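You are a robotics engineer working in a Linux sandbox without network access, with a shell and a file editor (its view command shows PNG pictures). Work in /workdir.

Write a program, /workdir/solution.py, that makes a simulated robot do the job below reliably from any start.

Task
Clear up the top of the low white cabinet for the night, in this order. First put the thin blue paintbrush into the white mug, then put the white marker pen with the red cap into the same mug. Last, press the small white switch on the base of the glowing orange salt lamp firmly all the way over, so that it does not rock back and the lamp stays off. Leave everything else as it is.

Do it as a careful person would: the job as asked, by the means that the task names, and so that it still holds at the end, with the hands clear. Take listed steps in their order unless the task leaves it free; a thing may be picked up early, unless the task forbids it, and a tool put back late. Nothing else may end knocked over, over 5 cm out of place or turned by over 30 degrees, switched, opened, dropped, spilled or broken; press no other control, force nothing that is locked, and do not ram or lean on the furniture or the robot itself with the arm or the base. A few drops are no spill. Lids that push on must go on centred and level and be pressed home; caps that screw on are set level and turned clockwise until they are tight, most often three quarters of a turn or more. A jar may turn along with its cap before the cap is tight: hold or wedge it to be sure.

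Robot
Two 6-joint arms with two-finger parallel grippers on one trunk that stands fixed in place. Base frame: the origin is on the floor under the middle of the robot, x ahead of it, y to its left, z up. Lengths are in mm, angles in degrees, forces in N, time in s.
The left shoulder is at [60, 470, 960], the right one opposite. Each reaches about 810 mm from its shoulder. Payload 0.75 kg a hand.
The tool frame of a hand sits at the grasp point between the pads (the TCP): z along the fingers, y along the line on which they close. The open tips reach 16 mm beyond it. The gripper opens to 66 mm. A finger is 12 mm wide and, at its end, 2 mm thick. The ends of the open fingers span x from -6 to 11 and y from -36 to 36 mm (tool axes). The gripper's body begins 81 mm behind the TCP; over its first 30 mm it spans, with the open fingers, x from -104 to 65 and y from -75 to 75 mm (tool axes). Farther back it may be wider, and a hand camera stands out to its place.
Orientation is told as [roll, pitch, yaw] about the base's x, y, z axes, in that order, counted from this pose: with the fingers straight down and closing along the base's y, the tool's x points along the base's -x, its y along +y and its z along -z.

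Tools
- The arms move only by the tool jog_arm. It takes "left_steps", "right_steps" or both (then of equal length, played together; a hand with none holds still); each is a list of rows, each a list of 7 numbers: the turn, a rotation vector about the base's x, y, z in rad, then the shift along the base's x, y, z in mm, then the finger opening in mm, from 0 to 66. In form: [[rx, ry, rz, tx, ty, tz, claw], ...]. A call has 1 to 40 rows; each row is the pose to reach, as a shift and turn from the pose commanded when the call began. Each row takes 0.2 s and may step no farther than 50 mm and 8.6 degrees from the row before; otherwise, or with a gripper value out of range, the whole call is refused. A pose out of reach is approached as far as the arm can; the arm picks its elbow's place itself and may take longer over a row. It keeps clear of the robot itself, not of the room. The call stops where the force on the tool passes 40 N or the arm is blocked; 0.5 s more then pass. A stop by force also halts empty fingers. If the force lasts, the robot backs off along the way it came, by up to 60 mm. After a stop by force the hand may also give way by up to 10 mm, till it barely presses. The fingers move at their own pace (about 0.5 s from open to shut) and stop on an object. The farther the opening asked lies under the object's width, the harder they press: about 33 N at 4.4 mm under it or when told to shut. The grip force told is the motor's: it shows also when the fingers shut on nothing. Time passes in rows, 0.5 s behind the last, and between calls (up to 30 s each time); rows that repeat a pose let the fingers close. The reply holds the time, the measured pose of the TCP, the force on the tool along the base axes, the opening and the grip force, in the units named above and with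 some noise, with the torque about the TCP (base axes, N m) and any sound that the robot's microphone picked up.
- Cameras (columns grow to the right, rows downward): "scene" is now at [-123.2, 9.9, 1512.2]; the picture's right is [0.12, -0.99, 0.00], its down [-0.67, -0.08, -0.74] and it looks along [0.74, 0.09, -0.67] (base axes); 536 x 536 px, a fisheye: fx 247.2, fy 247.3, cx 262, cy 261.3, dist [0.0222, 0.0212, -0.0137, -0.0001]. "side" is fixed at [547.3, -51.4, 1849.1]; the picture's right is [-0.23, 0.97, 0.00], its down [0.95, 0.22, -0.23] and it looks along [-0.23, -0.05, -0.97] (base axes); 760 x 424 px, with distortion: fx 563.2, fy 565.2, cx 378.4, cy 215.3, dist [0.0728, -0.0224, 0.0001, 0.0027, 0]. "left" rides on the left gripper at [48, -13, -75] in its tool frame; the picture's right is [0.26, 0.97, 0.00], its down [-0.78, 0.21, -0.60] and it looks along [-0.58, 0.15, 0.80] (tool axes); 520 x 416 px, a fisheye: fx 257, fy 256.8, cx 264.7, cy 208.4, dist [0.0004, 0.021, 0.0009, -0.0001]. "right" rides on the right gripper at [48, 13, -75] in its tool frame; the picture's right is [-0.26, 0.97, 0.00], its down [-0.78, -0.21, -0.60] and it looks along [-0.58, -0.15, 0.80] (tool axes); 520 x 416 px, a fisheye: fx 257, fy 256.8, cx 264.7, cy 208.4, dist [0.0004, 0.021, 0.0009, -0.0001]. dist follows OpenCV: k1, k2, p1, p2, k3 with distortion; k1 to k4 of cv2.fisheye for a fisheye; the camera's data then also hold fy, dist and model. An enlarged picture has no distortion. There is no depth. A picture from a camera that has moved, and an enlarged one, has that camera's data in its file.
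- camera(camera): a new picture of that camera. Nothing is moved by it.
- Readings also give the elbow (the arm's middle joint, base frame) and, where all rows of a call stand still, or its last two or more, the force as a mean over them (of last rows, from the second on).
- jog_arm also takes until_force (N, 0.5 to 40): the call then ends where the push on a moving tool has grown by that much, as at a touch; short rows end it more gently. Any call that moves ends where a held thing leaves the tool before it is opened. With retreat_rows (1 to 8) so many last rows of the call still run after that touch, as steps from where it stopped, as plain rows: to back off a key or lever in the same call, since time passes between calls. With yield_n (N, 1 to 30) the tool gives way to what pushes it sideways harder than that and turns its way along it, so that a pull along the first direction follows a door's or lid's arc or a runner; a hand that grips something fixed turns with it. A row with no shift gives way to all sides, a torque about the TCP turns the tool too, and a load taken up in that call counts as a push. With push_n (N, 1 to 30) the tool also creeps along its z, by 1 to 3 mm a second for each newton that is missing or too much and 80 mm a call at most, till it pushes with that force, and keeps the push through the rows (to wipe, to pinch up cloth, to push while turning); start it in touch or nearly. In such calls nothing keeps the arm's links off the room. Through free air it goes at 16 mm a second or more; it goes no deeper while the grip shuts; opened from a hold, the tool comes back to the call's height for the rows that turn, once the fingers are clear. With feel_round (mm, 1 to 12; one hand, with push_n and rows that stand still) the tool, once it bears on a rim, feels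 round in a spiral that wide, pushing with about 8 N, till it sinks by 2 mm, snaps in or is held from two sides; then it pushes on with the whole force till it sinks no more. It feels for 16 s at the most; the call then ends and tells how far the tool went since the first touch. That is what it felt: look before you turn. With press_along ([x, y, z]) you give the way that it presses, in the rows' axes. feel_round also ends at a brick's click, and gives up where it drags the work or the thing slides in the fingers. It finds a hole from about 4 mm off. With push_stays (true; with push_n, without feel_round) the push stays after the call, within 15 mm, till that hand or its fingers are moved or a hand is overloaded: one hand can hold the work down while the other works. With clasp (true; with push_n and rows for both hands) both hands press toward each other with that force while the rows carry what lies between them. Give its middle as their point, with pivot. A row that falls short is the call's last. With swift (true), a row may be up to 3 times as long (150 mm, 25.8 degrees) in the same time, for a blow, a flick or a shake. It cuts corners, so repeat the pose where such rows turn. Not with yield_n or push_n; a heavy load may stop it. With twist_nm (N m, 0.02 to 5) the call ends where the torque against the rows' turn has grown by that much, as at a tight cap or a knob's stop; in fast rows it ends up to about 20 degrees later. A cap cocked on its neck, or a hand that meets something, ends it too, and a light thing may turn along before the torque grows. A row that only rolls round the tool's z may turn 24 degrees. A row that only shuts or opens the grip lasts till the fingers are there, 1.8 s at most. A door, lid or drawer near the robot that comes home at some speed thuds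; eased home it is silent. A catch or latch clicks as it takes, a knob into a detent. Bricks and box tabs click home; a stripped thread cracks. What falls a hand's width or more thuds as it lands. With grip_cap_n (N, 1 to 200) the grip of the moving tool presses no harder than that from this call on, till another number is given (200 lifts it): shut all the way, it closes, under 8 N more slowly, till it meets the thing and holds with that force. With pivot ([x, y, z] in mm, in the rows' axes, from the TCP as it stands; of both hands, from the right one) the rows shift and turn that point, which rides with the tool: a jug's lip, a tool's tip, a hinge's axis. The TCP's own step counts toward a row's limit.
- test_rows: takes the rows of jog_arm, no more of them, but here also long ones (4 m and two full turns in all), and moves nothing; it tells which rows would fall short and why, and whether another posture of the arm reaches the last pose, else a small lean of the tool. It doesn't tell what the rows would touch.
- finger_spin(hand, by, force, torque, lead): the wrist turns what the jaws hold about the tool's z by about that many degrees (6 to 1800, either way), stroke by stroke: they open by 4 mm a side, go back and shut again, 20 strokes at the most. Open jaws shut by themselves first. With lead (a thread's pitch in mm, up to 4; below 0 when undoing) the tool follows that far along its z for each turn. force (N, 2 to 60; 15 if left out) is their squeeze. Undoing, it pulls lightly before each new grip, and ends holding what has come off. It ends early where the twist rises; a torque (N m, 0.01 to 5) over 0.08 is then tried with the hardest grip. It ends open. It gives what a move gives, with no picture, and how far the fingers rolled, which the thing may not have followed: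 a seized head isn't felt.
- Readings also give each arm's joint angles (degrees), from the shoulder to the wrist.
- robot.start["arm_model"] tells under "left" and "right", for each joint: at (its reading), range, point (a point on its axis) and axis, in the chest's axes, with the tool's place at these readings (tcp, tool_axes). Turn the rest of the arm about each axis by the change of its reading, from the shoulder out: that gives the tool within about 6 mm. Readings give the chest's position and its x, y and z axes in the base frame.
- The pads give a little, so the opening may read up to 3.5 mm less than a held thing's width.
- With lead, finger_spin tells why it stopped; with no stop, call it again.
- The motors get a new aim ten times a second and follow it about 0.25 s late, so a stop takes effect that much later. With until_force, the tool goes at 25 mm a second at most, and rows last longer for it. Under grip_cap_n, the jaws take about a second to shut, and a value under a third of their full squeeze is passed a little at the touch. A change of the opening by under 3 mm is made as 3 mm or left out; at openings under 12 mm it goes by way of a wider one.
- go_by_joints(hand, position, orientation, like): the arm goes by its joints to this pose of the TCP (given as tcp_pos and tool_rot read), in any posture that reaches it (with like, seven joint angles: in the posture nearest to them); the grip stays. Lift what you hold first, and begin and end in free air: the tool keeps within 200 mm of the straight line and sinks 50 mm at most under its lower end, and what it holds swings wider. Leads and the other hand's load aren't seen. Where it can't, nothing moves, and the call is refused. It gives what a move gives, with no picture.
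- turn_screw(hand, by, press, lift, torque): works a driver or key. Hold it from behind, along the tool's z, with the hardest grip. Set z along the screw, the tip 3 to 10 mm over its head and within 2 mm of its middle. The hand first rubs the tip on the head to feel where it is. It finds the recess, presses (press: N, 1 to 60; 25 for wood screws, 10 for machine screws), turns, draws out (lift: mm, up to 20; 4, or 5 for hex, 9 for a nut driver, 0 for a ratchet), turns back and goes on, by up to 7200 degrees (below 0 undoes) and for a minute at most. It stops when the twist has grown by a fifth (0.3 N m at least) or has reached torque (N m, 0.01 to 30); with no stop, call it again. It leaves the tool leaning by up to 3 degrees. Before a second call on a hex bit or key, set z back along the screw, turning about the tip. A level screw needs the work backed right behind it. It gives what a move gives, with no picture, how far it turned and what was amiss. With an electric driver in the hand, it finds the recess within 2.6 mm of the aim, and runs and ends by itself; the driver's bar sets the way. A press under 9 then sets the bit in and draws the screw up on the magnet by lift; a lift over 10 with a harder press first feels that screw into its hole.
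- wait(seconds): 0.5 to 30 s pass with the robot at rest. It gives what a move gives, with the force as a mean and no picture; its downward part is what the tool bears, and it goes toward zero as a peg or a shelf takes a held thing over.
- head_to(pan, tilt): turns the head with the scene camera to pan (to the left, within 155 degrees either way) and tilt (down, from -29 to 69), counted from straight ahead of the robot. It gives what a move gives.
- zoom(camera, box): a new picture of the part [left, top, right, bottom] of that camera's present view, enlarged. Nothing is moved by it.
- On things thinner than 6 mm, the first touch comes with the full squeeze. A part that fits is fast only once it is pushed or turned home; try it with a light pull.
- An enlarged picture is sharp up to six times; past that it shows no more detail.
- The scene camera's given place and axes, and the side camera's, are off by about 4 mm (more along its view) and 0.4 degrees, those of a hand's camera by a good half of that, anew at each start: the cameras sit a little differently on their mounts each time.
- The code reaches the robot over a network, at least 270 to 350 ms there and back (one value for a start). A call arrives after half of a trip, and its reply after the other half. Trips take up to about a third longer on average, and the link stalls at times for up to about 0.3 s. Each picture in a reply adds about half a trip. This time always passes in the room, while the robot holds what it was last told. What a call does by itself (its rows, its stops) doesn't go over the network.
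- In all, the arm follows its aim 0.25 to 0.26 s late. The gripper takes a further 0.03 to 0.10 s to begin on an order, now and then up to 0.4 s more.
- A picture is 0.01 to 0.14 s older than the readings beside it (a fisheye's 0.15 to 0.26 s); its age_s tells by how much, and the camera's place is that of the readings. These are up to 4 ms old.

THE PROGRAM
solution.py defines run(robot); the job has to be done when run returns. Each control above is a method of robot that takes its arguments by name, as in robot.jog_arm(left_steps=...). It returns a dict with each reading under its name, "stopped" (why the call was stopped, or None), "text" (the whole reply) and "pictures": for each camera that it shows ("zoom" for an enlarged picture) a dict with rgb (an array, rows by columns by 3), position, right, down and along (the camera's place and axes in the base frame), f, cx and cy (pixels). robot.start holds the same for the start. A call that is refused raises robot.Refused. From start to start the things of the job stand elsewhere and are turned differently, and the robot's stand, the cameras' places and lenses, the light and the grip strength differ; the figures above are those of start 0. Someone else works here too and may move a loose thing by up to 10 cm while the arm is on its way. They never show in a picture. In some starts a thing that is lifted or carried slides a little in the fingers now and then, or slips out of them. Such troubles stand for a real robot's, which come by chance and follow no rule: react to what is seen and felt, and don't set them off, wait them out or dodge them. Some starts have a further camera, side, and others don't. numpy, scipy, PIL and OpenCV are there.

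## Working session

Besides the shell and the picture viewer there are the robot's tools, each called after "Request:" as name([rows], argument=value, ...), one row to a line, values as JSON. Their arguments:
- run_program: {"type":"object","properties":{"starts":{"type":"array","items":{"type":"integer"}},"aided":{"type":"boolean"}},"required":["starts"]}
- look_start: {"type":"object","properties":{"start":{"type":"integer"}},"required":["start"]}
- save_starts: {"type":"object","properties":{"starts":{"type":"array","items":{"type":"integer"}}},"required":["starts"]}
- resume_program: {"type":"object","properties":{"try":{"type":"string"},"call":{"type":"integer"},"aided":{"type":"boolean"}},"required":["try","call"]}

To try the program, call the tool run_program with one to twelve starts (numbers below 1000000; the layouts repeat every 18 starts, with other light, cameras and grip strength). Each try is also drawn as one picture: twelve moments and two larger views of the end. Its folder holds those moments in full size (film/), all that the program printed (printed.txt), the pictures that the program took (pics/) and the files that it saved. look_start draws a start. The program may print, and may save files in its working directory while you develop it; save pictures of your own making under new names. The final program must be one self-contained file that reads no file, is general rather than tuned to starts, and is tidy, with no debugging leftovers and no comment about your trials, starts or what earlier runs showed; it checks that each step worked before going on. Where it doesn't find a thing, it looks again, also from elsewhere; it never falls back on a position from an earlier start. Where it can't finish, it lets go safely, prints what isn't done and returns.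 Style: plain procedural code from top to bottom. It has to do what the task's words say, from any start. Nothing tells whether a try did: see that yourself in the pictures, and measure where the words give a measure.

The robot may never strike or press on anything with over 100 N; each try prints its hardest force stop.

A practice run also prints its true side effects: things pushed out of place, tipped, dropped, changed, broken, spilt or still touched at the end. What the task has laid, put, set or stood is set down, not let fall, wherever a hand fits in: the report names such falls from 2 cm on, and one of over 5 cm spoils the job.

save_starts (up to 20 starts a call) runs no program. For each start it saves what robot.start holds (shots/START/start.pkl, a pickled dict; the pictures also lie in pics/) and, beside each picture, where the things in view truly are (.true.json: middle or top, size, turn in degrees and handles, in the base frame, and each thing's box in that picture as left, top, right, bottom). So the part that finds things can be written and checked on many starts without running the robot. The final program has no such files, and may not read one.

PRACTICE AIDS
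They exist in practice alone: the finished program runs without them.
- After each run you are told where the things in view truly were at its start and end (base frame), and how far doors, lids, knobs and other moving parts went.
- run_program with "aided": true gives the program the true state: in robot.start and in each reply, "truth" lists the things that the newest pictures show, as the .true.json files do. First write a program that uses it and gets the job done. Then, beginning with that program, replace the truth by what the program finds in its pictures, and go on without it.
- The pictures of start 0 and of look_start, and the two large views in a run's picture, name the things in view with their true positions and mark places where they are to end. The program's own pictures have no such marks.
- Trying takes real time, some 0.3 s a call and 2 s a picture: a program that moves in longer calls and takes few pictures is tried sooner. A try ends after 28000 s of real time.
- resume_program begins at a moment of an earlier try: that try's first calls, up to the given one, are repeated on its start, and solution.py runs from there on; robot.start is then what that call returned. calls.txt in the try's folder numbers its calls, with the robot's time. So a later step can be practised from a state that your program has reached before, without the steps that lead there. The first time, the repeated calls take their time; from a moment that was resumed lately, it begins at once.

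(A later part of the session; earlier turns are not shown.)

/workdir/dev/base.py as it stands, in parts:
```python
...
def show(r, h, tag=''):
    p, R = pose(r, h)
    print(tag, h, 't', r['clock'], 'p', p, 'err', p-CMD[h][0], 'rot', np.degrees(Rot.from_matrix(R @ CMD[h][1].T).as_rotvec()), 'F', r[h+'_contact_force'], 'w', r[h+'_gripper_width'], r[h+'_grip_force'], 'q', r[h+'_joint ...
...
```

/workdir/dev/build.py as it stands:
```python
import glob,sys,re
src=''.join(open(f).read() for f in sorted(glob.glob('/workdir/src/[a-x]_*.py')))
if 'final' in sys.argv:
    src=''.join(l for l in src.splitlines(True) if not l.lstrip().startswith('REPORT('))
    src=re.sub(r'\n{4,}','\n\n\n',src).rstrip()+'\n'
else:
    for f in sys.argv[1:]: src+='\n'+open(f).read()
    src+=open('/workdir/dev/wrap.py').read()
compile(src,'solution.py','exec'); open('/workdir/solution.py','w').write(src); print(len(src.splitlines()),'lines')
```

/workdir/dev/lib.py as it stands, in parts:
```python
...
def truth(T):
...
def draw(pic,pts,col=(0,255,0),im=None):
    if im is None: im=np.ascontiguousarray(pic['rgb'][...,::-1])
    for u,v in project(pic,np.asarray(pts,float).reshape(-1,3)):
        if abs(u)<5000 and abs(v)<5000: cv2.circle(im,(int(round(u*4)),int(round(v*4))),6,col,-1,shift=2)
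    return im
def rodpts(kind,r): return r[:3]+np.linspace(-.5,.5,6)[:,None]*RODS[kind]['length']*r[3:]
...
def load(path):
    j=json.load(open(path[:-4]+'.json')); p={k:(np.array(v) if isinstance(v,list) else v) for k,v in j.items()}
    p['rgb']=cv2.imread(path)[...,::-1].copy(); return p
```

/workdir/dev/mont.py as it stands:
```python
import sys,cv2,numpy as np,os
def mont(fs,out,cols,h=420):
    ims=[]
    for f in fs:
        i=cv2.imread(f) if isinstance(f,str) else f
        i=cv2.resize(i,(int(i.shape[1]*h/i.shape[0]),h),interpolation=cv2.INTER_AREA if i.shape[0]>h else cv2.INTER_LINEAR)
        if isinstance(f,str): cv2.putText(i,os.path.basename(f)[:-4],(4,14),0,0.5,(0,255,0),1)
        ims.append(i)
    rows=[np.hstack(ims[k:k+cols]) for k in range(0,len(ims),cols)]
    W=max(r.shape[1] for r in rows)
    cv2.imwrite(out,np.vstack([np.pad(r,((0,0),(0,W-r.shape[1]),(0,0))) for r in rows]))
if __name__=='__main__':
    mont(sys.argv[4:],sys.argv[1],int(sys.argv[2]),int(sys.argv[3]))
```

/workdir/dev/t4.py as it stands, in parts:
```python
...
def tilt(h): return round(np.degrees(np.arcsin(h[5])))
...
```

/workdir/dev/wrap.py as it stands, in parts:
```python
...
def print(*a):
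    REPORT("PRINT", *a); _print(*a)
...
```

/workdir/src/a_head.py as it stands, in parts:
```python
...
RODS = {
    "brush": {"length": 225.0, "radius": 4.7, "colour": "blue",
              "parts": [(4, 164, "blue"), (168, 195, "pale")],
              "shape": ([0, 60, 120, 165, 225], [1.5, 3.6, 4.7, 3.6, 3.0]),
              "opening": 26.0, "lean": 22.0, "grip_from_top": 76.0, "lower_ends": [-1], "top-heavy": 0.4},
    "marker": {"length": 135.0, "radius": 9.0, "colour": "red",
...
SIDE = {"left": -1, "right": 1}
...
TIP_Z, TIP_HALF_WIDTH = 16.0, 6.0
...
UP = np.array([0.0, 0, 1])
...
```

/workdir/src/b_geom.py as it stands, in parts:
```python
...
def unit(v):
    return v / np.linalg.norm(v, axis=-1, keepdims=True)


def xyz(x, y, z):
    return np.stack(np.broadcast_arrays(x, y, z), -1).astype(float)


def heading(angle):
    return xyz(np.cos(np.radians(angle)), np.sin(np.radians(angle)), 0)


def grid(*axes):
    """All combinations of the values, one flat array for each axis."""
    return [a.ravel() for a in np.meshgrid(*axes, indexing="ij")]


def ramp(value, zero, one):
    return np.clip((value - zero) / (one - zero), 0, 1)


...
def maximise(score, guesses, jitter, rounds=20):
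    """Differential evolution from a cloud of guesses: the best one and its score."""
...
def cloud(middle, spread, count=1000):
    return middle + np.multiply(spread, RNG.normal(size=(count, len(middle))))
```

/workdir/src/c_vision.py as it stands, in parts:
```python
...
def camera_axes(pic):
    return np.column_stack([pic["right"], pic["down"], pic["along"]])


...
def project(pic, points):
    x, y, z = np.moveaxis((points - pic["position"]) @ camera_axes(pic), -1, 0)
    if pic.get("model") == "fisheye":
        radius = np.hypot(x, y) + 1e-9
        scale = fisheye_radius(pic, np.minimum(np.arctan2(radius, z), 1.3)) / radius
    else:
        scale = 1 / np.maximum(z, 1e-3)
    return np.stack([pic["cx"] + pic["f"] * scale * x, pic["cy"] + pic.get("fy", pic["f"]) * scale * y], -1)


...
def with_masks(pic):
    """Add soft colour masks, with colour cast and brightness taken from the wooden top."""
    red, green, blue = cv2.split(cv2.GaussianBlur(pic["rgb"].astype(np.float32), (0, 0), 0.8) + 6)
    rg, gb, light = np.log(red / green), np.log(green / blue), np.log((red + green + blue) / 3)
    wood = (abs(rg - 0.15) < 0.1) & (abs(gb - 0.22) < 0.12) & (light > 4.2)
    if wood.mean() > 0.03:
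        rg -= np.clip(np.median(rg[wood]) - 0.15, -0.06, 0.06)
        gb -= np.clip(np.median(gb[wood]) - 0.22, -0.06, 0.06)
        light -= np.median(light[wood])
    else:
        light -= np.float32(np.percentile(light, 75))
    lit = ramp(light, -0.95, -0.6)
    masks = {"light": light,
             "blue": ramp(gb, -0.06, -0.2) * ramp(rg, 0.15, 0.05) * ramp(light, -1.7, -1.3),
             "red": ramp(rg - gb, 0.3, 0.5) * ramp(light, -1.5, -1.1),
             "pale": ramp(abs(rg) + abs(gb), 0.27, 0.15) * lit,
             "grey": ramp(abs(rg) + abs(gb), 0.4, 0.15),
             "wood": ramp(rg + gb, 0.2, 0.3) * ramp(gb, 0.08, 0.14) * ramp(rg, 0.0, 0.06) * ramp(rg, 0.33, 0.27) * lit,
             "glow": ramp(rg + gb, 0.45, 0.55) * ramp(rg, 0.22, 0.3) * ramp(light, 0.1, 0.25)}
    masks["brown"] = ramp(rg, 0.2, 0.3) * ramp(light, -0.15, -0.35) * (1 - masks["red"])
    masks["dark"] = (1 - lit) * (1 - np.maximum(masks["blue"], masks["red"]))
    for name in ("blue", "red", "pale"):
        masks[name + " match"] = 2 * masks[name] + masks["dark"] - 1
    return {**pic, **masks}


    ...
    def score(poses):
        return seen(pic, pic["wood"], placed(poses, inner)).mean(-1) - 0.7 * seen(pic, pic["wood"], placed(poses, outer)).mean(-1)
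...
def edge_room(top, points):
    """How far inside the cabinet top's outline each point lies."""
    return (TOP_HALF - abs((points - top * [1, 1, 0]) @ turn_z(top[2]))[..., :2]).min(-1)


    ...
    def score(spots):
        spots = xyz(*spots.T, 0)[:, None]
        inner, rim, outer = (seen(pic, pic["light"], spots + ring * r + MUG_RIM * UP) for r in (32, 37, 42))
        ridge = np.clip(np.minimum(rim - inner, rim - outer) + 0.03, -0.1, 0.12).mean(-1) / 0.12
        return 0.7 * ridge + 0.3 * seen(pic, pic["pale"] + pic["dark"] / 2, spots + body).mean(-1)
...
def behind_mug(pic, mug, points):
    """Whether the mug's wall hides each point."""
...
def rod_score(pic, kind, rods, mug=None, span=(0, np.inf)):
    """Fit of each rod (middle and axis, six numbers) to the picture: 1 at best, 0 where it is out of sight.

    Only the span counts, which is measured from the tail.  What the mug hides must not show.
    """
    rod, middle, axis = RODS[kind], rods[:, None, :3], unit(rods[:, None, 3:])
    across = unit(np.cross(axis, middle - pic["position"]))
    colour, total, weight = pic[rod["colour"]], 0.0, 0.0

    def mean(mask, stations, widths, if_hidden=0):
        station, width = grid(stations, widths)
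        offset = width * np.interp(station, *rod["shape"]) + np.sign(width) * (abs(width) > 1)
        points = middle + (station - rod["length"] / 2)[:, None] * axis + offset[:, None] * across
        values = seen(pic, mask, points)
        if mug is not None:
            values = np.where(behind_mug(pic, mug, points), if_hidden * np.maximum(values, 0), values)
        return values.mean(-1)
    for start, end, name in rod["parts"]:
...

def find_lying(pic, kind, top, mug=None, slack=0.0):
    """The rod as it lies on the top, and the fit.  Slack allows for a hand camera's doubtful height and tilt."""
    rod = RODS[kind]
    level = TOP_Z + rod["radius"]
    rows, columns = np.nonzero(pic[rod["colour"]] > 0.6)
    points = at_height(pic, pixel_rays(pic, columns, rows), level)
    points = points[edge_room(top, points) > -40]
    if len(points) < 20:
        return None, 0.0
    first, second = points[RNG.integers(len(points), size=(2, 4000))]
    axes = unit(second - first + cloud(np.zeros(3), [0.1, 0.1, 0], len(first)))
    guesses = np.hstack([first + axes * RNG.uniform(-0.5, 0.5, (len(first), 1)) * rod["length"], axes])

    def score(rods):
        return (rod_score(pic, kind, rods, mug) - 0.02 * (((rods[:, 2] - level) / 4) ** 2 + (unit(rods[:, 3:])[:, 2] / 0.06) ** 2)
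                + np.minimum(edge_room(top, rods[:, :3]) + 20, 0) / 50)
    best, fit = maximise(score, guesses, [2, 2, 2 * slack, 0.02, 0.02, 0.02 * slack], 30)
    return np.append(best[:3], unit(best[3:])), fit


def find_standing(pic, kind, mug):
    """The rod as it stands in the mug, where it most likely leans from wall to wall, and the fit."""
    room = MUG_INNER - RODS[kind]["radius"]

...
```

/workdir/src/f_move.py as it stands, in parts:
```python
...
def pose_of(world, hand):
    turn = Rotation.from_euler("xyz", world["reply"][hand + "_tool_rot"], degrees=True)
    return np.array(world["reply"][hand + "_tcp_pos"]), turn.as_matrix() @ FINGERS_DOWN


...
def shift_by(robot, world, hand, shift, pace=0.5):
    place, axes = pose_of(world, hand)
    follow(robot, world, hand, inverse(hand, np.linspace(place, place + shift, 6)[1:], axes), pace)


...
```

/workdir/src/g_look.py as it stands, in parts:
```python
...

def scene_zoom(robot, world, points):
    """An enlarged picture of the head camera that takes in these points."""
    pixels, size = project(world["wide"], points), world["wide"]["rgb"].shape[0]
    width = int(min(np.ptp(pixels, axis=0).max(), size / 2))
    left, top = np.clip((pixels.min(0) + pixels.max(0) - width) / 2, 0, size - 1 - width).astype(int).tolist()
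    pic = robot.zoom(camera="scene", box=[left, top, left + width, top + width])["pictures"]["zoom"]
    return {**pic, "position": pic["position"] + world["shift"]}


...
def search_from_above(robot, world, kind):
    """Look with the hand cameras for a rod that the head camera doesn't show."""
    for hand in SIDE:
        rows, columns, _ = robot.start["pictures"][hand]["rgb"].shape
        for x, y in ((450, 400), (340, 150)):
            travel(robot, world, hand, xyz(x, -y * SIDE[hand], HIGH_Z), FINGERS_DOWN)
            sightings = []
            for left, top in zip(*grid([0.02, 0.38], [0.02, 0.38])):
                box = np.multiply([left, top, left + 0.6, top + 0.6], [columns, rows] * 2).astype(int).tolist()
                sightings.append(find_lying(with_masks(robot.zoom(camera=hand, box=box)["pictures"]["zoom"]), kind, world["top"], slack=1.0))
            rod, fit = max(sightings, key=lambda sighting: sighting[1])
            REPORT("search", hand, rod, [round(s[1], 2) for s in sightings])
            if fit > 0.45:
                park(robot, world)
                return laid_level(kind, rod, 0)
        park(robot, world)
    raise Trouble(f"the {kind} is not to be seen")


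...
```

```bash
cd /workdir && ls runs/016_start26 runs/016_start26/film; ls runs/016_start26/pics | tr '\n' ' ' | cut -c1-1500; sed -n 76,92p runs/016_start26/calls.txt | cut -c1-250; grep -n "^\[8[0-9] " runs/016_start26/log.txt | cut -c1-220
```

```text
runs/016_start26:
calls.txt
film
film.png
log.txt
m009_survey.pkl
m009_survey.png
m044_survey.pkl
m044_survey.png
m053_survey.pkl
m053_survey.png
m062_survey.pkl
m062_survey.png
m086_held.pkl
m086_held.png
m095_survey.pkl
m095_survey.png
m104_survey.pkl
m104_survey.png
m113_survey.pkl
m113_survey.png
m154_survey.pkl
m154_survey.png
m195_survey.pkl
m195_survey.png
pics
printed.txt
solution.py

runs/016_start26/film:
00_0s.png
01_21s.png
02_39s.png
03_61s.png
04_86s.png
05_118s.png
06_139s.png
07_181s.png
08_223s.png
09_275s.png
10_316s.png
11_378s.png
000_left.json 000_left.png 000_right.json 000_right.png 000_scene.json 000_scene.png 000_side.json 000_side.png 005_scene.json 005_scene.png 007_scene.json 007_scene.png 008_zoom.json 008_zoom.png 009_zoom.json 009_zoom.png 010_zoom.json 010_zoom.png 015_left.json 015_left.png 017_left.json 017_left.png 051_scene.json 051_scene.png 052_zoom.json 052_zoom.png 053_zoom.json 053_zoom.png 054_zoom.json 054_zoom.png 059_right.json 059_right.png 063_scene.json 063_scene.png 064_zoom.json 064_zoom.png 065_zoom.json 065_zoom.png 066_zoom.json 066_zoom.png 070_right.json 070_right.png 074_scene.json 074_scene.png 075_zoom.json 075_zoom.png 076_zoom.json 076_zoom.png 077_zoom.json 077_zoom.png 081_right.json 081_right.png 083_right.json 083_right.png 105_zoom.json 105_zoom.png 106_right.json 106_right.png 113_scene.json 113_scene.png 114_zoom.json 114_zoom.png 115_zoom.json 115_zoom.png 116_zoom.json 116_zoom.png 120_right.json 120_right.png 123_scene.json 123_scene.png 124_zoom.json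 124_zoom.png 125_zoom.json 125_zoom.png 126_zoom.json 126_zoom.png 130_right.json 130_right.png 133_scene.json 133_scene.png 134_zoom.json 134_zoom.png 135_zoom.json 135_zoom.png 136_zoom.json 136_zoom.png 140_right.json 140_right.png 142_right.json 142_right.png 178_scene.json 178_scene.png 179_zoom.json 179_zoom.png 180_zoom.json 180_zoom.png 181_zoom.json 181_zoom.png 184_right.json 184_right.png 186_right.json 186_right.png 222_scene.json 222_scene.png 223_zoom.json 223_zoom.png 224_zoom.json 224_zoom.
76 144.1 s jog_arm
77 145.2 s jog_arm
78 146.2 s jog_arm
79 147.2 s jog_arm
80 148.3 s jog_arm
81 149.9 s jog_arm
82 151.6 s jog_arm
83 160.1 s jog_arm
84 161.9 s jog_arm
85 163.3 s jog_arm
86 163.7 s zoom
87 164.3 s camera
88 171.5 s jog_arm
89 173.2 s jog_arm
90 180.6 s jog_arm
91 181.9 s head_to
92 182.3 s camera
111:[81 p23 150s] grip brush height -2.0 width 6.7
112:[82 p23 152s] lifted 6.6
113:[82 p23 152s] way [ 8.49 18.37 -2.49  1.28 -3.35] 0.13
114:[82 p23 152s] path right 0.14 worst 0.05 [-7.95 -6.29 10.05  1.82  2.59  5.59 -6.17 -4.15 -0.5  -1.7   5.4  -3.13]
115:[83 p23 160s]   travel [ 5.2   4.34 32.68]
116:[84 p23 162s]   move [  0.4    1.74 -35.62]
117:[85 p23 163s]   move [ 0.7   1.44 -0.42]
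118:[86 p24 163s]     truth [('art brush', [681.0, -153.0, 959.0], -128.0, None), ('mug', [609.0, -141.0, 787.0], 142.0, None), ('marker pen', [476.0, -165.0, 749.0], 75.0, None), ('lamp switch', [570.0, 25.0, 764.0], No
119:[86 p24 163s] mug fit 0.99
120:[86 p24 163s] mug moved [0.44 0.14 0.  ]
121:[86 p24 163s]     held errors [24.6   4.64 28.51 -5.53  4.88 -1.22 -4.62 -0.85] 
122:[86 p24 163s] held expected [ 657.5  -157.13  966.26    0.32    0.01    0.95] fit 0.17 tip error [-102.25   -0.49   -3.72]
123:[87 p25 163s]     truth [('art brush', [681.0, -153.0, 960.0], -128.0, None), ('mug', [609.0, -141.0, 787.0], 142.0, None), ('marker pen', [476.0, -165.0, 749.0], 75.0, None), ('lamp switch', [570.0, 25.0, 764.0], No
124:[87 p25 163s] handcam 
125:[87 p25 163s] PRINT Trying again: the brush is not to be seen in the hand.
126:[87 p25 163s] path right 0.15 worst 0.06 [-4.41 -7.84  8.13 -1.46  3.96  4.21  4.16  0.61  1.41  3.79 -2.14  0.53]
127:[88 p25 172s] TEXT jog_arm ['stopped in row 26 (right hand): the held thing left the tool; the commanded pose is now the measured one']
128:[88 p25 172s] PRINT Trying again: the right arm stopped: stopped in row 26 (right hand): the held thing left the tool; the commanded pose is now the measured one.
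129:[89 p25 173s] path right 0.0 worst 0.02 [ 0.64 -0.88 -0.48 -0.   -2.12  0.83  0.16  0.07  1.92 -0.57  3.28  0.65]
```

```bash
cd /workdir && python3 dev/mont.py v/a.png 2 536 runs/016_start26/m086_held.png runs/016_start26/pics/106_right.png
```

```text
(no output)
```

View /workdir/v/a.png

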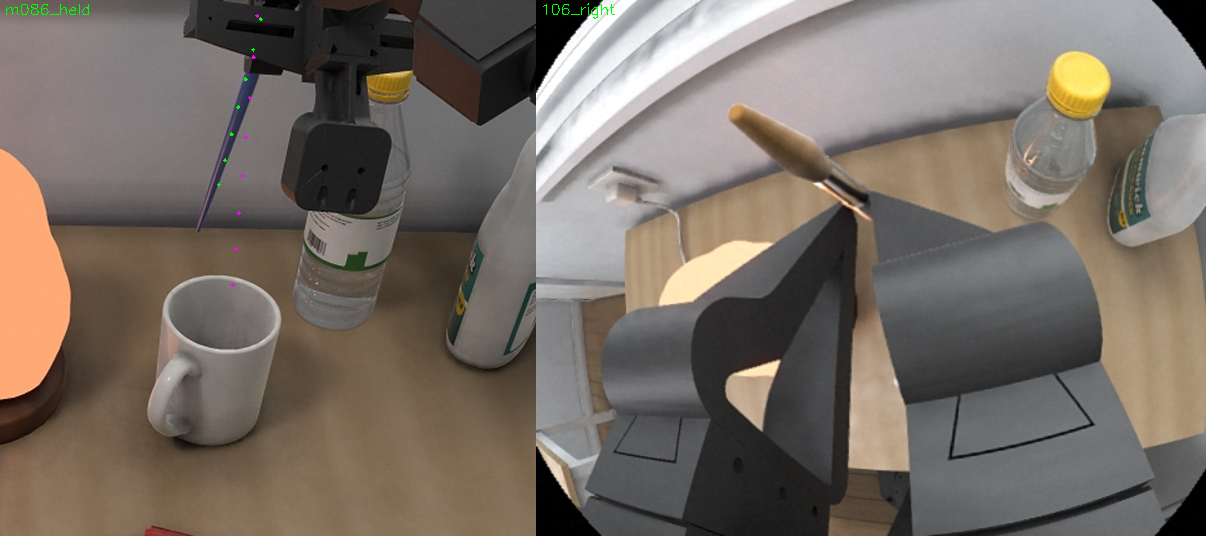

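```bash
cd /workdir && grep -h "passed its limit" runs/01[3-6]*/log.txt | grep TEXT | cut -c1-420; echo; grep -n -B8 -A2 "passed its limit" runs/016_start25/log.txt | cut -c1-200 | head -40; grep -n -B4 "passed its limit" runs/016_start26/log.txt | cut -c1-200 | head; sed -n '/^\[13[0-9] /p;/^\[14[0-9] /p' runs/016_start26/log.txt | cut -c1-200 | head -12
```

```text
[61 p11 77s] TEXT jog_arm ['stops so far: 1, the hardest at 40 N', 'stopped in row 1 (left hand): the force on the tool passed its limit at 40 N (the readings are from after the stop); the commanded pose is now the measured one']
[53 p9 71s] TEXT jog_arm ['stops so far: 1, the hardest at 40 N', 'stopped in row 1 (left hand): the force on the tool passed its limit at 40 N (the readings are from after the stop); the commanded pose is now the measured one']
[37 p8 51s] TEXT jog_arm ['stops so far: 1, the hardest at 40 N', 'stopped in row 1 (right hand): the force on the tool passed its limit at 40 N (the readings are from after the stop); the commanded pose is now the measured one']
[68 p13 107s] TEXT jog_arm ['stops so far: 1, the hardest at 40 N', 'stopped in row 1 (right hand): the force on the tool passed its limit at 40 N (the readings are from after the stop); the commanded pose is now the measured one']
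[175 p47 342s] TEXT jog_arm ['stops so far: 1, the hardest at 40 N', 'stopped in row 3 (right hand): the force on the tool passed its limit at 40 N (the readings are from after the stop); the commanded pose is now the measured one']

71-[59 p13 98s]   feel 11.7 4.1 [1.56 0.59 0.01] [-1.3, -1.9, 4.8]
72-[60 p13 99s]   feel 8.6 3.1 [1.31 0.77 0.  ] [-1.4, -2.8, 4.3]
73-[61 p13 100s]   feel 6.5 2.1 [1.48 0.63 0.01] [-1.9, -1.9, 4.2]
74-[62 p13 101s]   feel 2.2 4.3 [0.71 0.14 0.01] [-4.5, -5.5, 4.7]
75-[63 p13 102s]   feel 1.3 0.9 [1.29 0.77 0.  ] [-0.8, 0.6, 5.0]
76-[64 p13 103s]   feel -1.3 2.6 [1.05 0.34 0.01] [-12.7, -15.3, 8.3]
77-[65 p13 104s]   feel -1.4 0.1 [1.25 0.44 0.01] [-14.1, -19.6, 11.9]
78-[66 p13 105s]   feel -1.5 0.1 [1.55 0.54 0.01] [-11.9, -14.8, 15.1]
79:[68 p13 107s] TEXT jog_arm ['stops so far: 1, the hardest at 40 N', 'stopped in row 1 (right hand): the force on the tool passed its limit at 40 N (the readings are from after the stop); the comman
80:[68 p13 107s] PRINT Trying again: the right arm stopped: stopped in row 1 (right hand): the force on the tool passed its limit at 40 N (the readings are from after the stop); the commanded pose is 
81-[69 p13 109s] TEXT jog_arm ['stops so far: 1, the hardest at 40 N']
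82-[69 p13 109s] path right 0.14 worst 0.06 [-11.08 -12.14  14.7   -0.07  -2.03  -1.78  -0.11   0.26   1.65  -2.15  -4.17  -5.17]
246-[173 p47 331s] lifted 7.9
247-[173 p47 331s] way [ 3.13 17.7  -1.21  1.19 -3.59] 0.14
248-[173 p47 331s] path right 0.12 worst 0.02 [ 3.91 -9.51 16.06 -0.    2.81  3.3  -7.36 -5.45  5.87 -0.83 -3.04  0.18]
249-[174 p47 340s]   travel [ 7.72 -0.69 -4.89]
250:[175 p47 342s] TEXT jog_arm ['stops so far: 1, the hardest at 40 N', 'stopped in row 3 (right hand): the force on the tool passed its limit at 40 N (the readings are from after the stop); the comm
251:[175 p47 342s] PRINT Trying again: the right arm stopped: stopped in row 3 (right hand): the force on the tool passed its limit at 40 N (the readings are from after the stop); the commanded pose i
[131 p41 265s] grip brush height -5.0 width 5.4
[132 p41 267s] lifted 5.4
[132 p41 267s] path right 0.23 worst 1.27 [-3.07 -9.06  1.91 -4.78 11.88 -4.69  6.3  -1.64  5.1   1.24 -3.5   3.84]
[133 p41 272s]   travel [1.4  1.53 4.7 ]
[134 p41 273s]   move [0.3  0.93 5.3 ]
[135 p41 274s]   move [-2.   -1.37 -1.6 ]
[137 p41 276s]   feel 13.0 2.9 [ 0.71 -0.51  0.03] [-12.2, -0.7, 8.2]
[138 p41 277s]   feel 9.8 3.2 [ 1.74 -0.99  0.09] [-10.7, -2.4, 7.9]
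[139 p41 278s]   feel 6.8 3.0 [ 1.28 -1.27  0.04] [-12.8, -1.9, 8.2]
[140 p41 280s]   feel 3.5 3.3 [ 1.4  -1.16  0.05] [-12.7, -1.1, 8.6]
[141 p41 280s]   feel 1.0 2.5 [ 1.18 -0.91  0.05] [-11.8, -1.5, 9.5]
[142 p41 282s]   feel -1.4 2.3 [ 1.48 -1.04  0.07] [-12.6, -2.5, 9.6]
```

```bash
cd /workdir && cat > dev/x4.py <<'EOF'
def run(robot):
    world = {"reply": robot.start, "trail": {hand: np.zeros(6) for hand in SIDE}, "opening": {hand: 0.0 for hand in SIDE}}
    def tell(tag):
        r = world["reply"]
        print(tag, r["right_tcp_pos"], r["right_tool_rot"], r["right_joint angles"], r["right_contact_force"], r["right_wrist_torque"], r["stopped"] and "STOP")
    tell("start")
    for shift in ([-7.7, 0.7, -15], [-7.7, 0.7, -15], [8, 0, 15], [-15, -8, 0], [15, 8, 0], [0, 0, -15], [0, 0, 15]):
        try:
            shift_by(robot, world, "right", np.array(shift, float), 0.6)
        except Trouble:
            pass
        tell(shift)
EOF
python3 dev/build.py dev/x4.py
```

```text
1228 lines
```

Request:
resume_program(try="016_start26", call=174, aided=true)

```text
start 26: the program ran to its end; ended at 350 s after 7 calls; force stops 1, the hardest at 40 N; side effects: brush mug was pushed out of place; brush is still touched; picture: runs/017_start26/film.png
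truly, at the start (base frame, mm): art brush middle [545.0, 277.0, 745.0], turned -48.0 degrees; mug middle [609.0, -141.0, 787.0], turned 142.0 degrees; marker pen middle [476.0, -165.0, 749.0], turned 75.0 degrees; lamp switch middle [570.0, 25.0, 764.0], slid to 5.0 (shut -5.0, open 5.0); salt lamp middle [639.0, 20.0, 840.0], turned 90.0 degrees
truly, at the end (base frame, mm): art brush middle [695.0, -177.0, 957.0], turned -15.0 degrees; mug middle [650.0, -178.0, 787.0], turned -172.0 degrees; marker pen middle [476.0, -165.0, 749.0], turned 75.0 degrees; lamp switch middle [570.0, 25.0, 764.0], slid to 5.0 (shut -5.0, open 5.0); lid middle [740.0, -260.0, 950.0], turned 90.0 degrees; water bottle middle [740.0, -260.0, 846.0], turned 90.0 degrees; spray bottle trigger middle [752.0, -398.0, 965.0], turned to -0.0 degrees (shut 0.0, open 20.0); spray bottle middle [720.0, -380.0, 875.0], turned 150.0 degrees; salt lamp middle [639.0, 20.0, 840.0], turned 90.0 degrees
truly, parts that move: lamp switch slides from -5 (shut) to 5 (open) mm: 5 at the start, 5 to 5 on the way, 5 at the end; left cabinet door turns from 0 (shut) to 105 (open) degrees: 0 at the start, 0 to 0 on the way, 0 at the end; right cabinet door turns from 0 (shut) to 105 (open) degrees: 0 at the start, 0 to 0 on the way, 0 at the end; spray bottle trigger turns from 0 (shut) to 20 (open) degrees: -0 at the start, -0 to -0 on the way, -0 at the end
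start [703.5, -178.2, 1024.8] [2.2, -50.1, 2.4] [29.5, 49.5, 0.0, 32.1, -23.0, 53.2, 32.2] [-30.6, -17.7, -8.2] [0.16, 0.03, 0.03] None
[-7.7, 0.7, -15] [699.0, -177.8, 993.0] [1.0, -49.2, 3.6] [29.8, 47.9, 0.0, 40.8, -25.5, 47.9, 35.4] [1.6, 1.9, 0.2] [-0.06, -0.11, 0.04] STOP
[-7.7, 0.7, -15] [691.7, -177.1, 968.9] [0.2, -48.5, 4.3] [30.2, 46.7, 0.0, 47.4, -27.7, 43.9, 38.5] [32.1, 18.9, 1.0] [-0.09, 0.39, -0.2] None
[8, 0, 15] [697.7, -177.3, 990.5] [0.6, -48.9, 3.9] [29.9, 48.0, 0.0, 41.0, -25.5, 48.0, 35.4] [-29.8, -16.6, -6.4] [0.08, -0.31, 0.16] None
[-15, -8, 0] [684.8, -185.0, 985.4] [0.6, -48.8, 3.7] [29.9, 43.2, 0.0, 50.8, -27.7, 43.6, 38.7] [29.2, 17.8, 2.4] [-0.12, 0.34, -0.17] None
[15, 8, 0] [697.5, -178.3, 991.4] [0.5, -49.1, 3.9] [29.9, 47.6, 0.0, 41.7, -25.9, 47.6, 35.8] [-30.5, -18.5, -6.1] [0.12, -0.35, 0.16] None
[0, 0, -15] [697.9, -178.0, 975.8] [0.8, -49.2, 3.7] [29.9, 47.6, 0.0, 44.6, -27.2, 44.7, 37.7] [8.1, 6.0, 6.3] [-0.12, 0.4, -0.21] None
[0, 0, 15] [698.0, -177.6, 993.7] [0.7, -49.1, 3.9] [29.8, 47.8, 0.0, 40.7, -25.5, 48.1, 35.2] [-30.3, -17.1, -5.3] [0.11, -0.34, 0.11] None
calls 7 pics 0 sim 350 s real 7 s
```

```bash
cd /workdir && cat > dev/t9.py <<'EOF'
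exec(open('/workdir/dev/lib.py').read())
ims=[]
def vis(p):
    return (np.dstack([p['blue']+p['pale']*.6,p['pale']*.6+p['wood']*.3,p['red']+p['pale']*.6+p['dark']*.4+p['wood']*.3]).clip(0,1)*255).astype(np.uint8)
for n in ('059','120','130'):
    p=with_masks(load(f'runs/016_start26/pics/{n}_right.png')); ims.append(vis(p))
p=with_masks(pickle.load(open('runs/016_start26/m086_held.pkl','rb'))); ims.append(vis(p)[:416,:520]); 
ims.append(cv2.resize(p['rgb'][40:250,100:362,::-1],(520,416),interpolation=cv2.INTER_CUBIC))
for y in range(90,232,14):
    x=int(round(246+(y-90)*(198-246)/(231-90))); print(y,[tuple(int(c) for c in p['rgb'][y,x+d]) for d in (-2,0,2)], p['blue'][y,x-4:x+5].max())
mont(ims,'v/a.png',3,416)
EOF
python3 dev/t9.py
```

```text
90 [(56, 60, 91), (48, 54, 82), (43, 50, 76)] 1.0
104 [(62, 61, 93), (48, 52, 81), (45, 52, 78)] 1.0
118 [(86, 74, 99), (51, 51, 79), (45, 51, 77)] 1.0
132 [(81, 69, 92), (48, 51, 77), (44, 49, 75)] 1.0
146 [(95, 77, 99), (51, 51, 76), (44, 50, 75)] 1.0
160 [(109, 86, 105), (49, 48, 73), (44, 50, 74)] 1.0
174 [(120, 95, 113), (51, 47, 72), (42, 48, 71)] 1.0
188 [(102, 79, 96), (44, 46, 70), (41, 44, 62)] 1.0
202 [(134, 106, 123), (44, 42, 63), (52, 54, 69)] 1.0
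216 [(123, 99, 113), (47, 42, 62), (54, 55, 67)] 1.0
230 [(108, 86, 89), (47, 37, 50), (80, 70, 68)] 0.08954906
```

View /workdir/v/a.png

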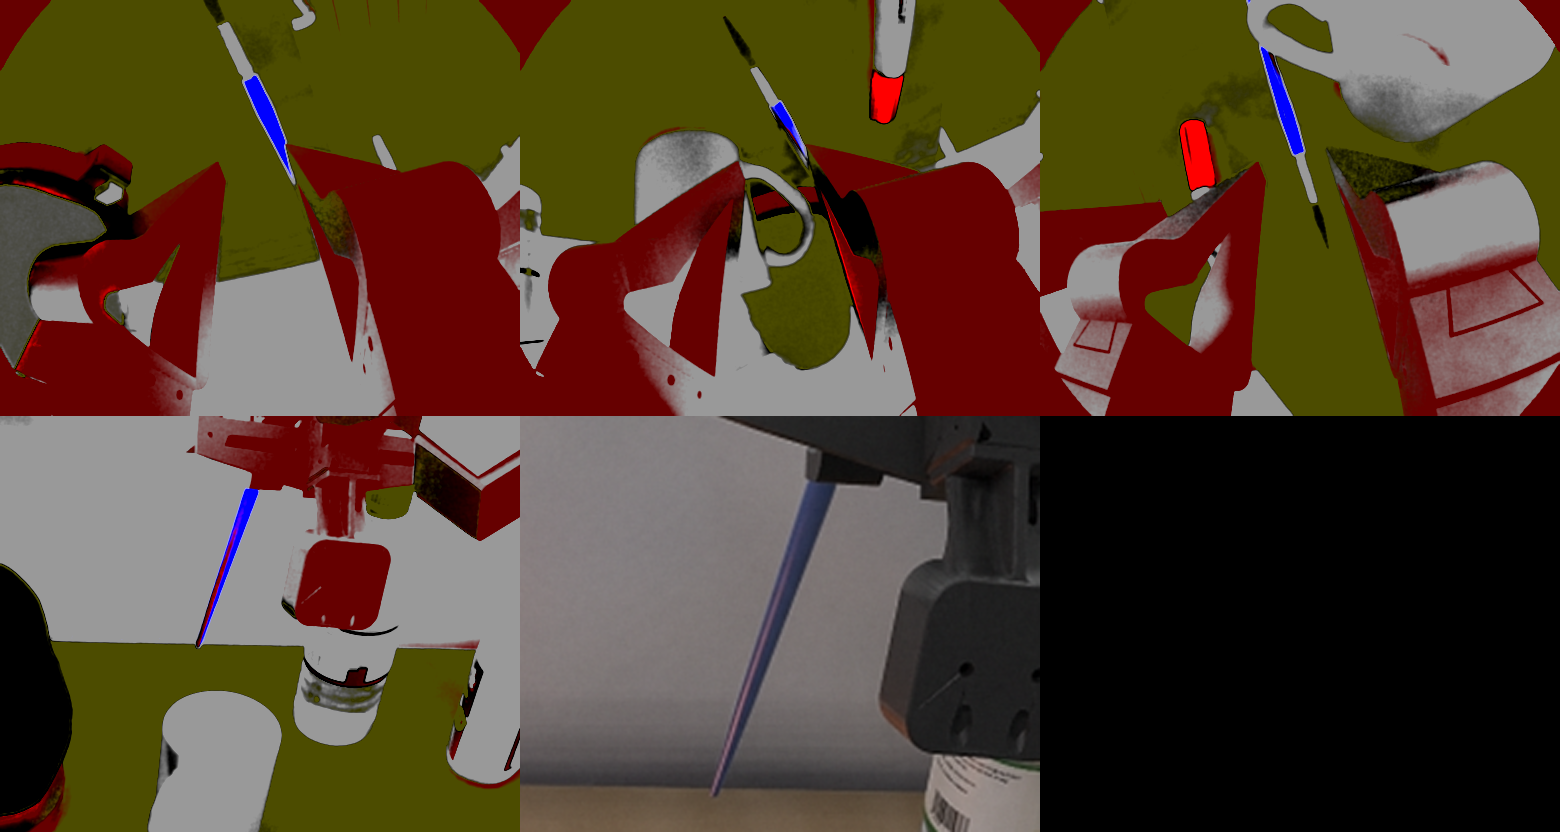

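```bash
cd /workdir && cat > dev/sets.py <<'EOF'
"""datasets from run logs: surveys() and looks()"""
import re
def _vec(s): return np.array([float(x) for x in s.split()])
def _truth(l): return {n:(np.array(c),y,now) for n,c,y,now in eval(l[l.index('truth')+6:])}
def surveys(pat='01[2-9]'):
    for d in sorted(glob.glob(f'/workdir/runs/{pat}*')):
        if not os.path.exists(d+'/log.txt'): continue
        T={}
        for l in open(d+'/log.txt'):
            if '    truth' in l: T.update(_truth(l))
            m=re.match(r'\[(\d+) .*survey brush',l)
            if m and os.path.exists(f'{d}/m{int(m[1]):03d}_survey.pkl') and T:
                yield f'{d[14:]}/{m[1]}',f'{d}/m{int(m[1]):03d}_survey.pkl',dict(T)
def looks(pat='01[2-9]'):
    for d in sorted(glob.glob(f'/workdir/runs/{pat}*')):
        if not os.path.exists(d+'/log.txt'): continue
        pics=[f for f in sorted(glob.glob(d+'/pics/*.png')) if '/000_' not in f]; prior={}; T={}
        for l in open(d+'/log.txt'):
            if '    truth' in l: T.update(_truth(l))
            m=re.search(r'survey (\w+) lying \[([^\]]*)\]',l)
            if m: prior[m[1]]=_vec(m[2])
            m=re.match(r'\[(\d+) p(\d+) .*look (\w+) (?:\[([^\]]*)\]|None) (\S+)',l)
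            if m and m[3] in prior and int(m[2])<=len(pics) and re.search('left|right',pics[int(m[2])-1][-12:]):
                yield f'{d[14:]}/{m[1]}',pics[int(m[2])-1],m[3],prior[m[3]],(_vec(m[4]) if m[4] else None),float(m[5]),dict(T)
EOF
cat > dev/t10.py <<'EOF'
exec(open('/workdir/dev/lib.py').read()); exec(open('/workdir/dev/sets.py').read())
print(len(list(surveys())),len(list(looks())))
for name,f,kind,prior,old,fit,T in looks():
    t=T['art brush' if kind=='brush' else 'marker pen']
    print(name,kind,fit,None if old is None else old[:3]-t[0], prior[:3]-t[0])
EOF
python3 dev/t10.py
```

```text
74 92
012_start0/12 brush 0.86 [ 0.9 -1.3 -2.3] [-9.8  1.5 -0.3]
012_start0/14 brush 0.92 [ 0.2  0.8 -2.6] [-9.8  1.5 -0.3]
012_start0/48 brush 0.77 [ 1.  -1.6 -5. ] [ 2.1  1.3 -0.3]
012_start0/52 brush 0.82 [ 1.4 -2.  -4.8] [ 2.1  1.3 -0.3]
012_start0/107 marker 0.88 [  4.5 -10.7   0.7] [ 4.  -3.2  0. ]
012_start0/110 marker 0.74 [ 3.8 -9.7 -2.5] [ 4.  -3.2  0. ]
012_start1/12 brush 0.87 [-2.6  1.1 -0. ] [-0.5  6.2 -0.3]
012_start1/14 brush 0.84 [-3.   0.2 -0.1] [-0.5  6.2 -0.3]
012_start1/50 brush 0.74 [-0.7 -2.  -0.8] [-2.  -0.6 -0.3]
012_start1/55 brush 0.73 [-1.  -4.5 -1.5] [-2.  -0.6 -0.3]
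012_start1/109 marker 0.81 [-2.9  4.8  1.8] [-0.9 -4.8  0. ]
012_start1/111 marker 0.8 [-4.3  4.2  2.1] [-0.9 -4.8  0. ]
013_start1/12 brush 0.88 [ -6.  -12.7  -2.8] [-0.4  6.7 -0.3]
013_start1/14 brush 0.94 [ -6.1 -14.   -3. ] [-0.4  6.7 -0.3]
013_start1/45 brush 0.44 [-2.7  7.7 -3.2] [-27.1  38.1  -0.3]
013_start1/47 brush 0.82 [ 0.9 -3.2 -2.3] [-32.1  49.1  -0.3]
013_start1/51 brush 0.72 [ 0.4 -4.1 -3.7] [-32.1  49.1  -0.3]
013_start1/105 marker 0.77 [-5.6  2.8  3.8] [  6.8 -20.2   0. ]
013_start1/107 marker 0.81 [-4.7  4.4  2.2] [  6.8 -20.2   0. ]
013_start2/12 brush 0.67 [ 0.9  1.3 -1.5] [17.2  2.9 -0.3]
013_start2/17 brush 0.73 [ 0.4  2.9 -1.5] [17.2  2.9 -0.3]
013_start2/53 brush 0.86 [ 2.2  5.3 -4. ] [-2.4 -0.1 -0.3]
013_start2/57 brush 0.74 [ 2.9  8.7 -6.8] [-2.4 -0.1 -0.3]
013_start2/113 marker 0.83 [-2.1  6.4  4.1] [2.1 2.1 0. ]
013_start2/115 marker 0.79 [-4.9  6.5  5.9] [2.1 2.1 0. ]
013_start3/12 brush 0.74 [-0.2 -3.2 -3.9] [-4.7 -7.4 -0.3]
013_start3/15 brush 0.63 [-0.3 -1.6 -3.4] [-4.7 -7.4 -0.3]
013_start3/50 brush 0.82 [ 1.9 -0.6 -4.6] [-0.1 -0.5 -0.3]
013_start3/52 brush 0.78 [ 0.5 -0.5 -4.3] [-0.1 -0.5 -0.3]
013_start3/107 marker 0.67 [-6.9 -2.7 -0.8] [-0.1  1.9  0. ]
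013_start3/110 marker 0.63 [-7.7 -0.8  0.6] [-0.1  1.9  0. ]
013_start9/12 brush 0.69 [ 5.1 -6.2 -2.4] [-3.9 -1.2 -0.3]
013_start9/14 brush 0.63 [ 4.3 -5.1 -2. ] [-3.9 -1.2 -0.3]
013_start9/46 brush 0.69 [ 2.4 -3.9 -3.3] [ 5.1 -7.9 -0.3]
013_start9/51 brush 0.7 [ 2.4 -3.7 -1.1] [ 5.1 -7.9 -0.3]
013_start9/102 marker 0.78 [ 0.5 -9.   2. ] [-0.3 -3.1  0. ]
013_start9/107 marker 0.71 [ 3.8 -9.2 -0.3] [-0.3 -3.1  0. ]
013_start9/158 marker 0.78 [ 1.8 -8.1  0.3] [-1.7 -5.3  0. ]
013_start9/160 marker 0.73 [ 2.  -8.8 -0.1] [-1.7 -5.3  0. ]
016_start20/12 brush 0.59 [ 2.  -1.1 -7.2] [ 3.8  4.8 -0.3]
016_start20/17 brush 0.59 [ 2.  -1.2 -7.9] [ 3.8  4.8 -0.3]
016_start20/56 brush 0.77 [ 3.8 11.5 -5.7] [ 0.6 -0.6 -0.3]
016_start20/58 brush 0.75 [ 4.  13.7 -5.4] [ 0.6 -0.6 -0.3]
016_start20/118 marker 0.68 [7.8 6.1 0.6] [-42.   56.8   0. ]
016_start20/127 marker 0.74 [8.5 5.2 0.9] [ 5.2 10.   0. ]
016_start20/130 marker 0.73 [7.8 4.3 1.7] [ 5.2 10.   0. ]
016_start22/12 brush 0.81 [4.6 0.6 0.2] [  3.9 -11.4  -0.3]
016_start22/15 brush 0.87 [ 6.6  1.2 -1. ] [  3.9 -11.4  -0.3]
016_start22/51 brush 0.45 [ -2.9 -15.2  -0.5] [-13.2 -85.5  -0.3]
016_start22/60 brush 0.74 [ 1.5 -9.8 -4.2] [ 1.5  1.5 -0.3]
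016_start22/62 brush 0.72 [  2.8 -14.5  -6.2] [ 1.5  1.5 -0.3]
016_start22/94 brush 0.82 [ 6.5  5.1 -4.7] [ 1.7 -9.6 -0.3]
016_start22/96 brush 0.83 [ 6.4  4.  -5. ] [ 1.7 -9.6 -0.3]
016_start22/152 marker 0.68 [-2.3 -4.2  1.2] [6.9 3.2 0. ]
016_start22/155 marker 0.53 [ 2.  -5.6 -0.9] [6.9 3.2 0. ]
016_start22/211 brush 0.0 None [ 89.9 -77.1 -94.3]
016_start22/220 brush 0.0 None [ 90.2 -77.  -94.3]
016_start22/229 brush 0.0 None [ 90.  -77.1 -94.3]
016_start22/238 brush 0.0 None [ 90.1 -77.2 -94.3]
016_start24/12 brush 0.67 [ 1.1 -4.  -6.2] [ 0.5 -5.2 -0.3]
016_start24/15 brush 0.6 [-1.  -5.1 -6.9] [ 0.5 -5.2 -0.3]
016_start24/52 brush 0.84 [-1.9 -4.4 -3.3] [ 0.1 -2.5 -0.3]
016_start24/54 brush 0.79 [-1.4 -3.5 -4.3] [ 0.1 -2.5 -0.3]
016_start24/103 marker 0.68 [-2.   0.8  1.1] [ 2.5 -6.3  0. ]
016_start24/106 marker 0.6 [-2.8 -0.2  5. ] [ 2.5 -6.3  0. ]
016_start25/12 brush 0.96 [ 0.2  3.9 -3. ] [-0.4  4.4 -0.3]
016_start25/14 brush 0.89 [-1.9  2.1 -2.1] [-0.4  4.4 -0.3]
016_start25/50 brush 0.69 [-2.4  2.2 -4.2] [-0.8  2.  -0.3]
016_start25/53 brush 0.69 [-4.4  2.7 -2.6] [-0.8  2.  -0.3]
016_start25/91 brush 0.44 [ -5.2 -12.6  -0.7] [-11.5 -71.1  -0.3]
016_start25/100 brush 0.83 [-1.6  9.3 -4.9] [-1.9  2.4 -0.3]
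016_start25/102 brush 0.81 [-3.   7.8 -3.2] [-1.9  2.4 -0.3]
016_start25/153 marker 0.82 [ 1.7 13.2 -3. ] [ 0.1 10.3  0. ]
016_start25/155 marker 0.63 [ 0.3 13.  -1.5] [ 0.1 10.3  0. ]
016_start26/12 brush 0.92 [ 4.2 -2.6 -3.9] [-7.6 -6.2 -0.3]
016_start26/14 brush 0.92 [ 4.  -1.2 -1.5] [-7.6 -6.2 -0.3]
016_start26/47 brush 0.15 [  1.5 -80.1  -1.1] [ 3.9 -0.5 -0.3]
016_start26/56 brush 0.21 [  0.6 -72.1  -1.5] [ 3.6 -0.8 -0.3]
016_start26/65 brush 0.36 [-2.8 -3.  -3.1] [ 3.6 -0.3 -0.3]
016_start26/67 brush 0.54 [-3.5 -6.6 -6.8] [ 3.6 -0.3 -0.3]
016_start26/98 brush -0.0 [  40.4 -282.2   -0.3] [-0.5 -2.1 -0.3]
016_start26/107 brush 0.2 [  3.5 126.5  -0.1] [-0.4 -1.7 -0.3]
016_start26/116 brush 0.32 [-14.    5.7   0.3] [-0.6 -2.2 -0.3]
016_start26/118 brush 0.42 [-15.8   6.5  -3.7] [-0.6 -2.2 -0.3]
016_start26/157 brush 0.65 [-5.5  6.8 -4.1] [-6.3  7.9 -0.3]
016_start26/159 brush 0.71 [-4.8 10.1 -0.6] [-6.3  7.9 -0.3]
016_start28/12 brush 0.81 [ 0.5  4.  -5.1] [ 3.  -5.1 -0.3]
016_start28/14 brush 0.7 [ 1.2  4.4 -7.3] [ 3.  -5.1 -0.3]
016_start28/50 brush 0.79 [-3.8 -2.2 -2.1] [-2.1  8.2 -0.3]
016_start28/54 brush 0.75 [-4.9 -1.4 -3.7] [-2.1  8.2 -0.3]
016_start28/110 marker 0.68 [-0.6 -9.1  2.2] [-6.2 -3.1  0. ]
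016_start28/115 marker 0.68 [-1.2 -8.7  2.7] [-6.2 -3.1  0. ]
```

```bash
cd /workdir && cp -r src src_ctx4 && python3 - <<'EOF'
import re
def sub(f,a,b,n=1):
    s=open(f).read(); assert s.count(a)>=1,(f,a); open(f,'w').write(s.replace(a,b) if n==0 else s.replace(a,b,n))
v='src/c_vision.py'
sub(v,'ramp(gb, -0.06, -0.2) * ramp(rg, 0.15, 0.05) * ramp(light, -1.7, -1.3)','ramp(gb, -0.06, -0.18) * ramp(rg, 0.35, 0.25) * ramp(light, -1.7, -1.3)')
sub(v,'''    Only the span counts, which is measured from the tail.  What the mug hides must not show.
''','''    Only the span counts, which is measured from the tail.  What the mug hides must not show, and what is in or
    just over the mug may be hidden by the other rod.
''')
sub(v,'''            values = np.where(behind_mug(pic, mug, points), if_hidden * np.maximum(values, 0), values)
''','''            values = np.where(np.linalg.norm(points - mug, axis=-1) < 60, np.maximum(values, 0), values)
            values = np.where(behind_mug(pic, mug, points), if_hidden * np.maximum(values, 0), values)
''')
sub(v,'''def find_lying(pic, kind, top, mug=None, slack=0.0):
    """The rod as it lies on the top, and the fit.  Slack allows for a hand camera's doubtful height and tilt."""
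''','''def find_lying(pic, kind, top, mug, slack=0.0, expected=None):
    """The rod as it lies on the top, and the fit.  Slack allows for a hand camera's doubtful height and tilt."""
''')
sub(v,'''    def score(rods):
        return (rod_score(pic, kind, rods, mug) - 0.02 * (((rods[:, 2] - level) / 4) ** 2 + (unit(rods[:, 3:])[:, 2] / 0.06) ** 2)
                + np.minimum(edge_room(top, rods[:, :3]) + 20, 0) / 50)
    best, fit = maximise(score, guesses, [2, 2, 2 * slack, 0.02, 0.02, 0.02 * slack], 30)
    return np.append(best[:3], unit(best[3:])), fit
''','''    def score(rods):
        return (rod_score(pic, kind, rods, mug) - 0.02 * (((rods[:, 2] - level) / 4) ** 2 + (unit(rods[:, 3:])[:, 2] / 0.06) ** 2)
                + np.minimum(edge_room(top, rods[:, :3]) + 20, 0) / 50)
    jitter = [2, 2, 2 * slack, 0.02, 0.02, 0.02 * slack]
    best, fit = maximise(score, guesses, jitter, 30)
    if expected is not None:
        near, near_fit = maximise(score, cloud(expected, [10, 10, 2, 0.06, 0.06, 0.02], 2000), jitter, 30)
        best, fit = (near, near_fit) if near_fit > fit - 0.08 else (best, fit)
    return np.append(best[:3], unit(best[3:])), fit
''')
g='src/g_look.py'
sub(g,'''def scene_zoom(''','''def view_past_fingers(robot, world, hand):
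    """A picture of the hand camera with the fingers blacked out, since in the lamp's light they pass for wood."""
    pic = robot.camera(camera=hand)["pictures"][hand]
    return with_masks(without_fingers(pic, *pose_of(world, hand), world["opening"][hand]))


def without_fingers(pic, place, axes, opening):
    rgb = np.array(pic["rgb"])
    x, y, back = grid([-1, 1], [0, 1], np.linspace(0, 1, 5))
    for side in (-1, 1):
        finger = xyz(x * (TIP_HALF_WIDTH + 22 * back), side * (opening / 2 + y * (2 + 20 * back)), TIP_Z - 68 * back)
        cv2.fillConvexPoly(rgb, cv2.convexHull(project(pic, place + finger @ axes.T).astype(np.int32)), (0, 0, 0))
    return {**pic, "rgb": rgb}


def scene_zoom(''')
sub(g,'kind, world["top"], slack=1.0))','kind, world["top"], world["mug"], 1.0))')
EOF
cat > dev/t10.py <<'EOF'
exec(open('/workdir/dev/lib.py').read()); exec(open('/workdir/dev/sets.py').read())
ims=[]
def tool_from(p,hand):
    s=SIDE[hand]; A=np.column_stack([[-0.26*s,0.97,0],[-0.78,-0.21*s,-0.6],[-0.58,-0.15*s,0.8]]); U,_,V=np.linalg.svd(A); A=U@V
    axes=camera_axes(p)@A.T; return p['position']-axes@[48,13*s,-75],axes
for name,f,kind,prior,old,fit,T in looks():
    t=T['art brush' if kind=='brush' else 'marker pen']; hand='left' if 'left' in f else 'right'
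    p=load(f); p=with_masks(without_fingers(p,*tool_from(p,hand),RODS[kind]['opening']))
    tr=truth({n:dict(centre=v[0],yaw=v[1],axis=[0,1,0]) for n,v in T.items()}) if len(T)==4 else None
    top=np.array([*(T['lamp switch'][0][:2]+[66,-20]),0]) if 'start9' not in name else np.array([*(T['lamp switch'][0][:2]+[60,30]),45.])
    mug=(T['mug'][0]-19*heading(T['mug'][1]))*[1,1,0]+835*UP
    r,v=find_lying(p,kind,top,mug,1.0,prior)
    flag=r is None or old is None or np.linalg.norm(r[:2]-old[:2])>4 or v<0.55
    if flag:
        print(name,kind,fit,round(v,2),None if old is None else old[:3]-t[0],None if r is None else r[:3]-t[0])
        if r is not None:
            im=draw(p,rodpts(kind,r)); cv2.putText(im,name,(150,14),0,.5,(0,255,0)); ims.append(im)
mont(ims[-12:],'v/a.png',4,312)
EOF
python3 dev/t10.py
```

```text
013_start1/45 brush 0.44 0.49 [-2.7  7.7 -3.2] [ 0.3 -6.6 -2.4]
016_start22/51 brush 0.45 0.45 [ -2.9 -15.2  -0.5] [ -2.7 -15.2  -0.5]
016_start22/155 marker 0.53 0.53 [ 2.  -5.6 -0.9] [ 1.4 -5.4 -0.4]
016_start22/211 brush 0.0 0.0 None None
016_start22/220 brush 0.0 0.0 None None
016_start22/229 brush 0.0 0.0 None None
016_start22/238 brush 0.0 0.0 None None
016_start25/91 brush 0.44 0.44 [ -5.2 -12.6  -0.7] [ -4.8 -13.   -0.7]
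016_start26/47 brush 0.15 0.43 [  1.5 -80.1  -1.1] [-3.7 -3.5 -1.3]
016_start26/56 brush 0.21 0.43 [  0.6 -72.1  -1.5] [-2.8 -3.2 -3.5]
016_start26/65 brush 0.36 0.46 [-2.8 -3.  -3.1] [-3.3 -3.5 -1.9]
016_start26/98 brush -0.0 0.19 [  40.4 -282.2   -0.3] [-12.6   3.2  -1.6]
016_start26/107 brush 0.2 0.32 [  3.5 126.5  -0.1] [-13.4   5.1  -2. ]
016_start26/116 brush 0.32 0.36 [-14.    5.7   0.3] [-14.7   5.6  -2. ]
016_start26/118 brush 0.42 0.46 [-15.8   6.5  -3.7] [-15.7   6.5  -3.1]
```

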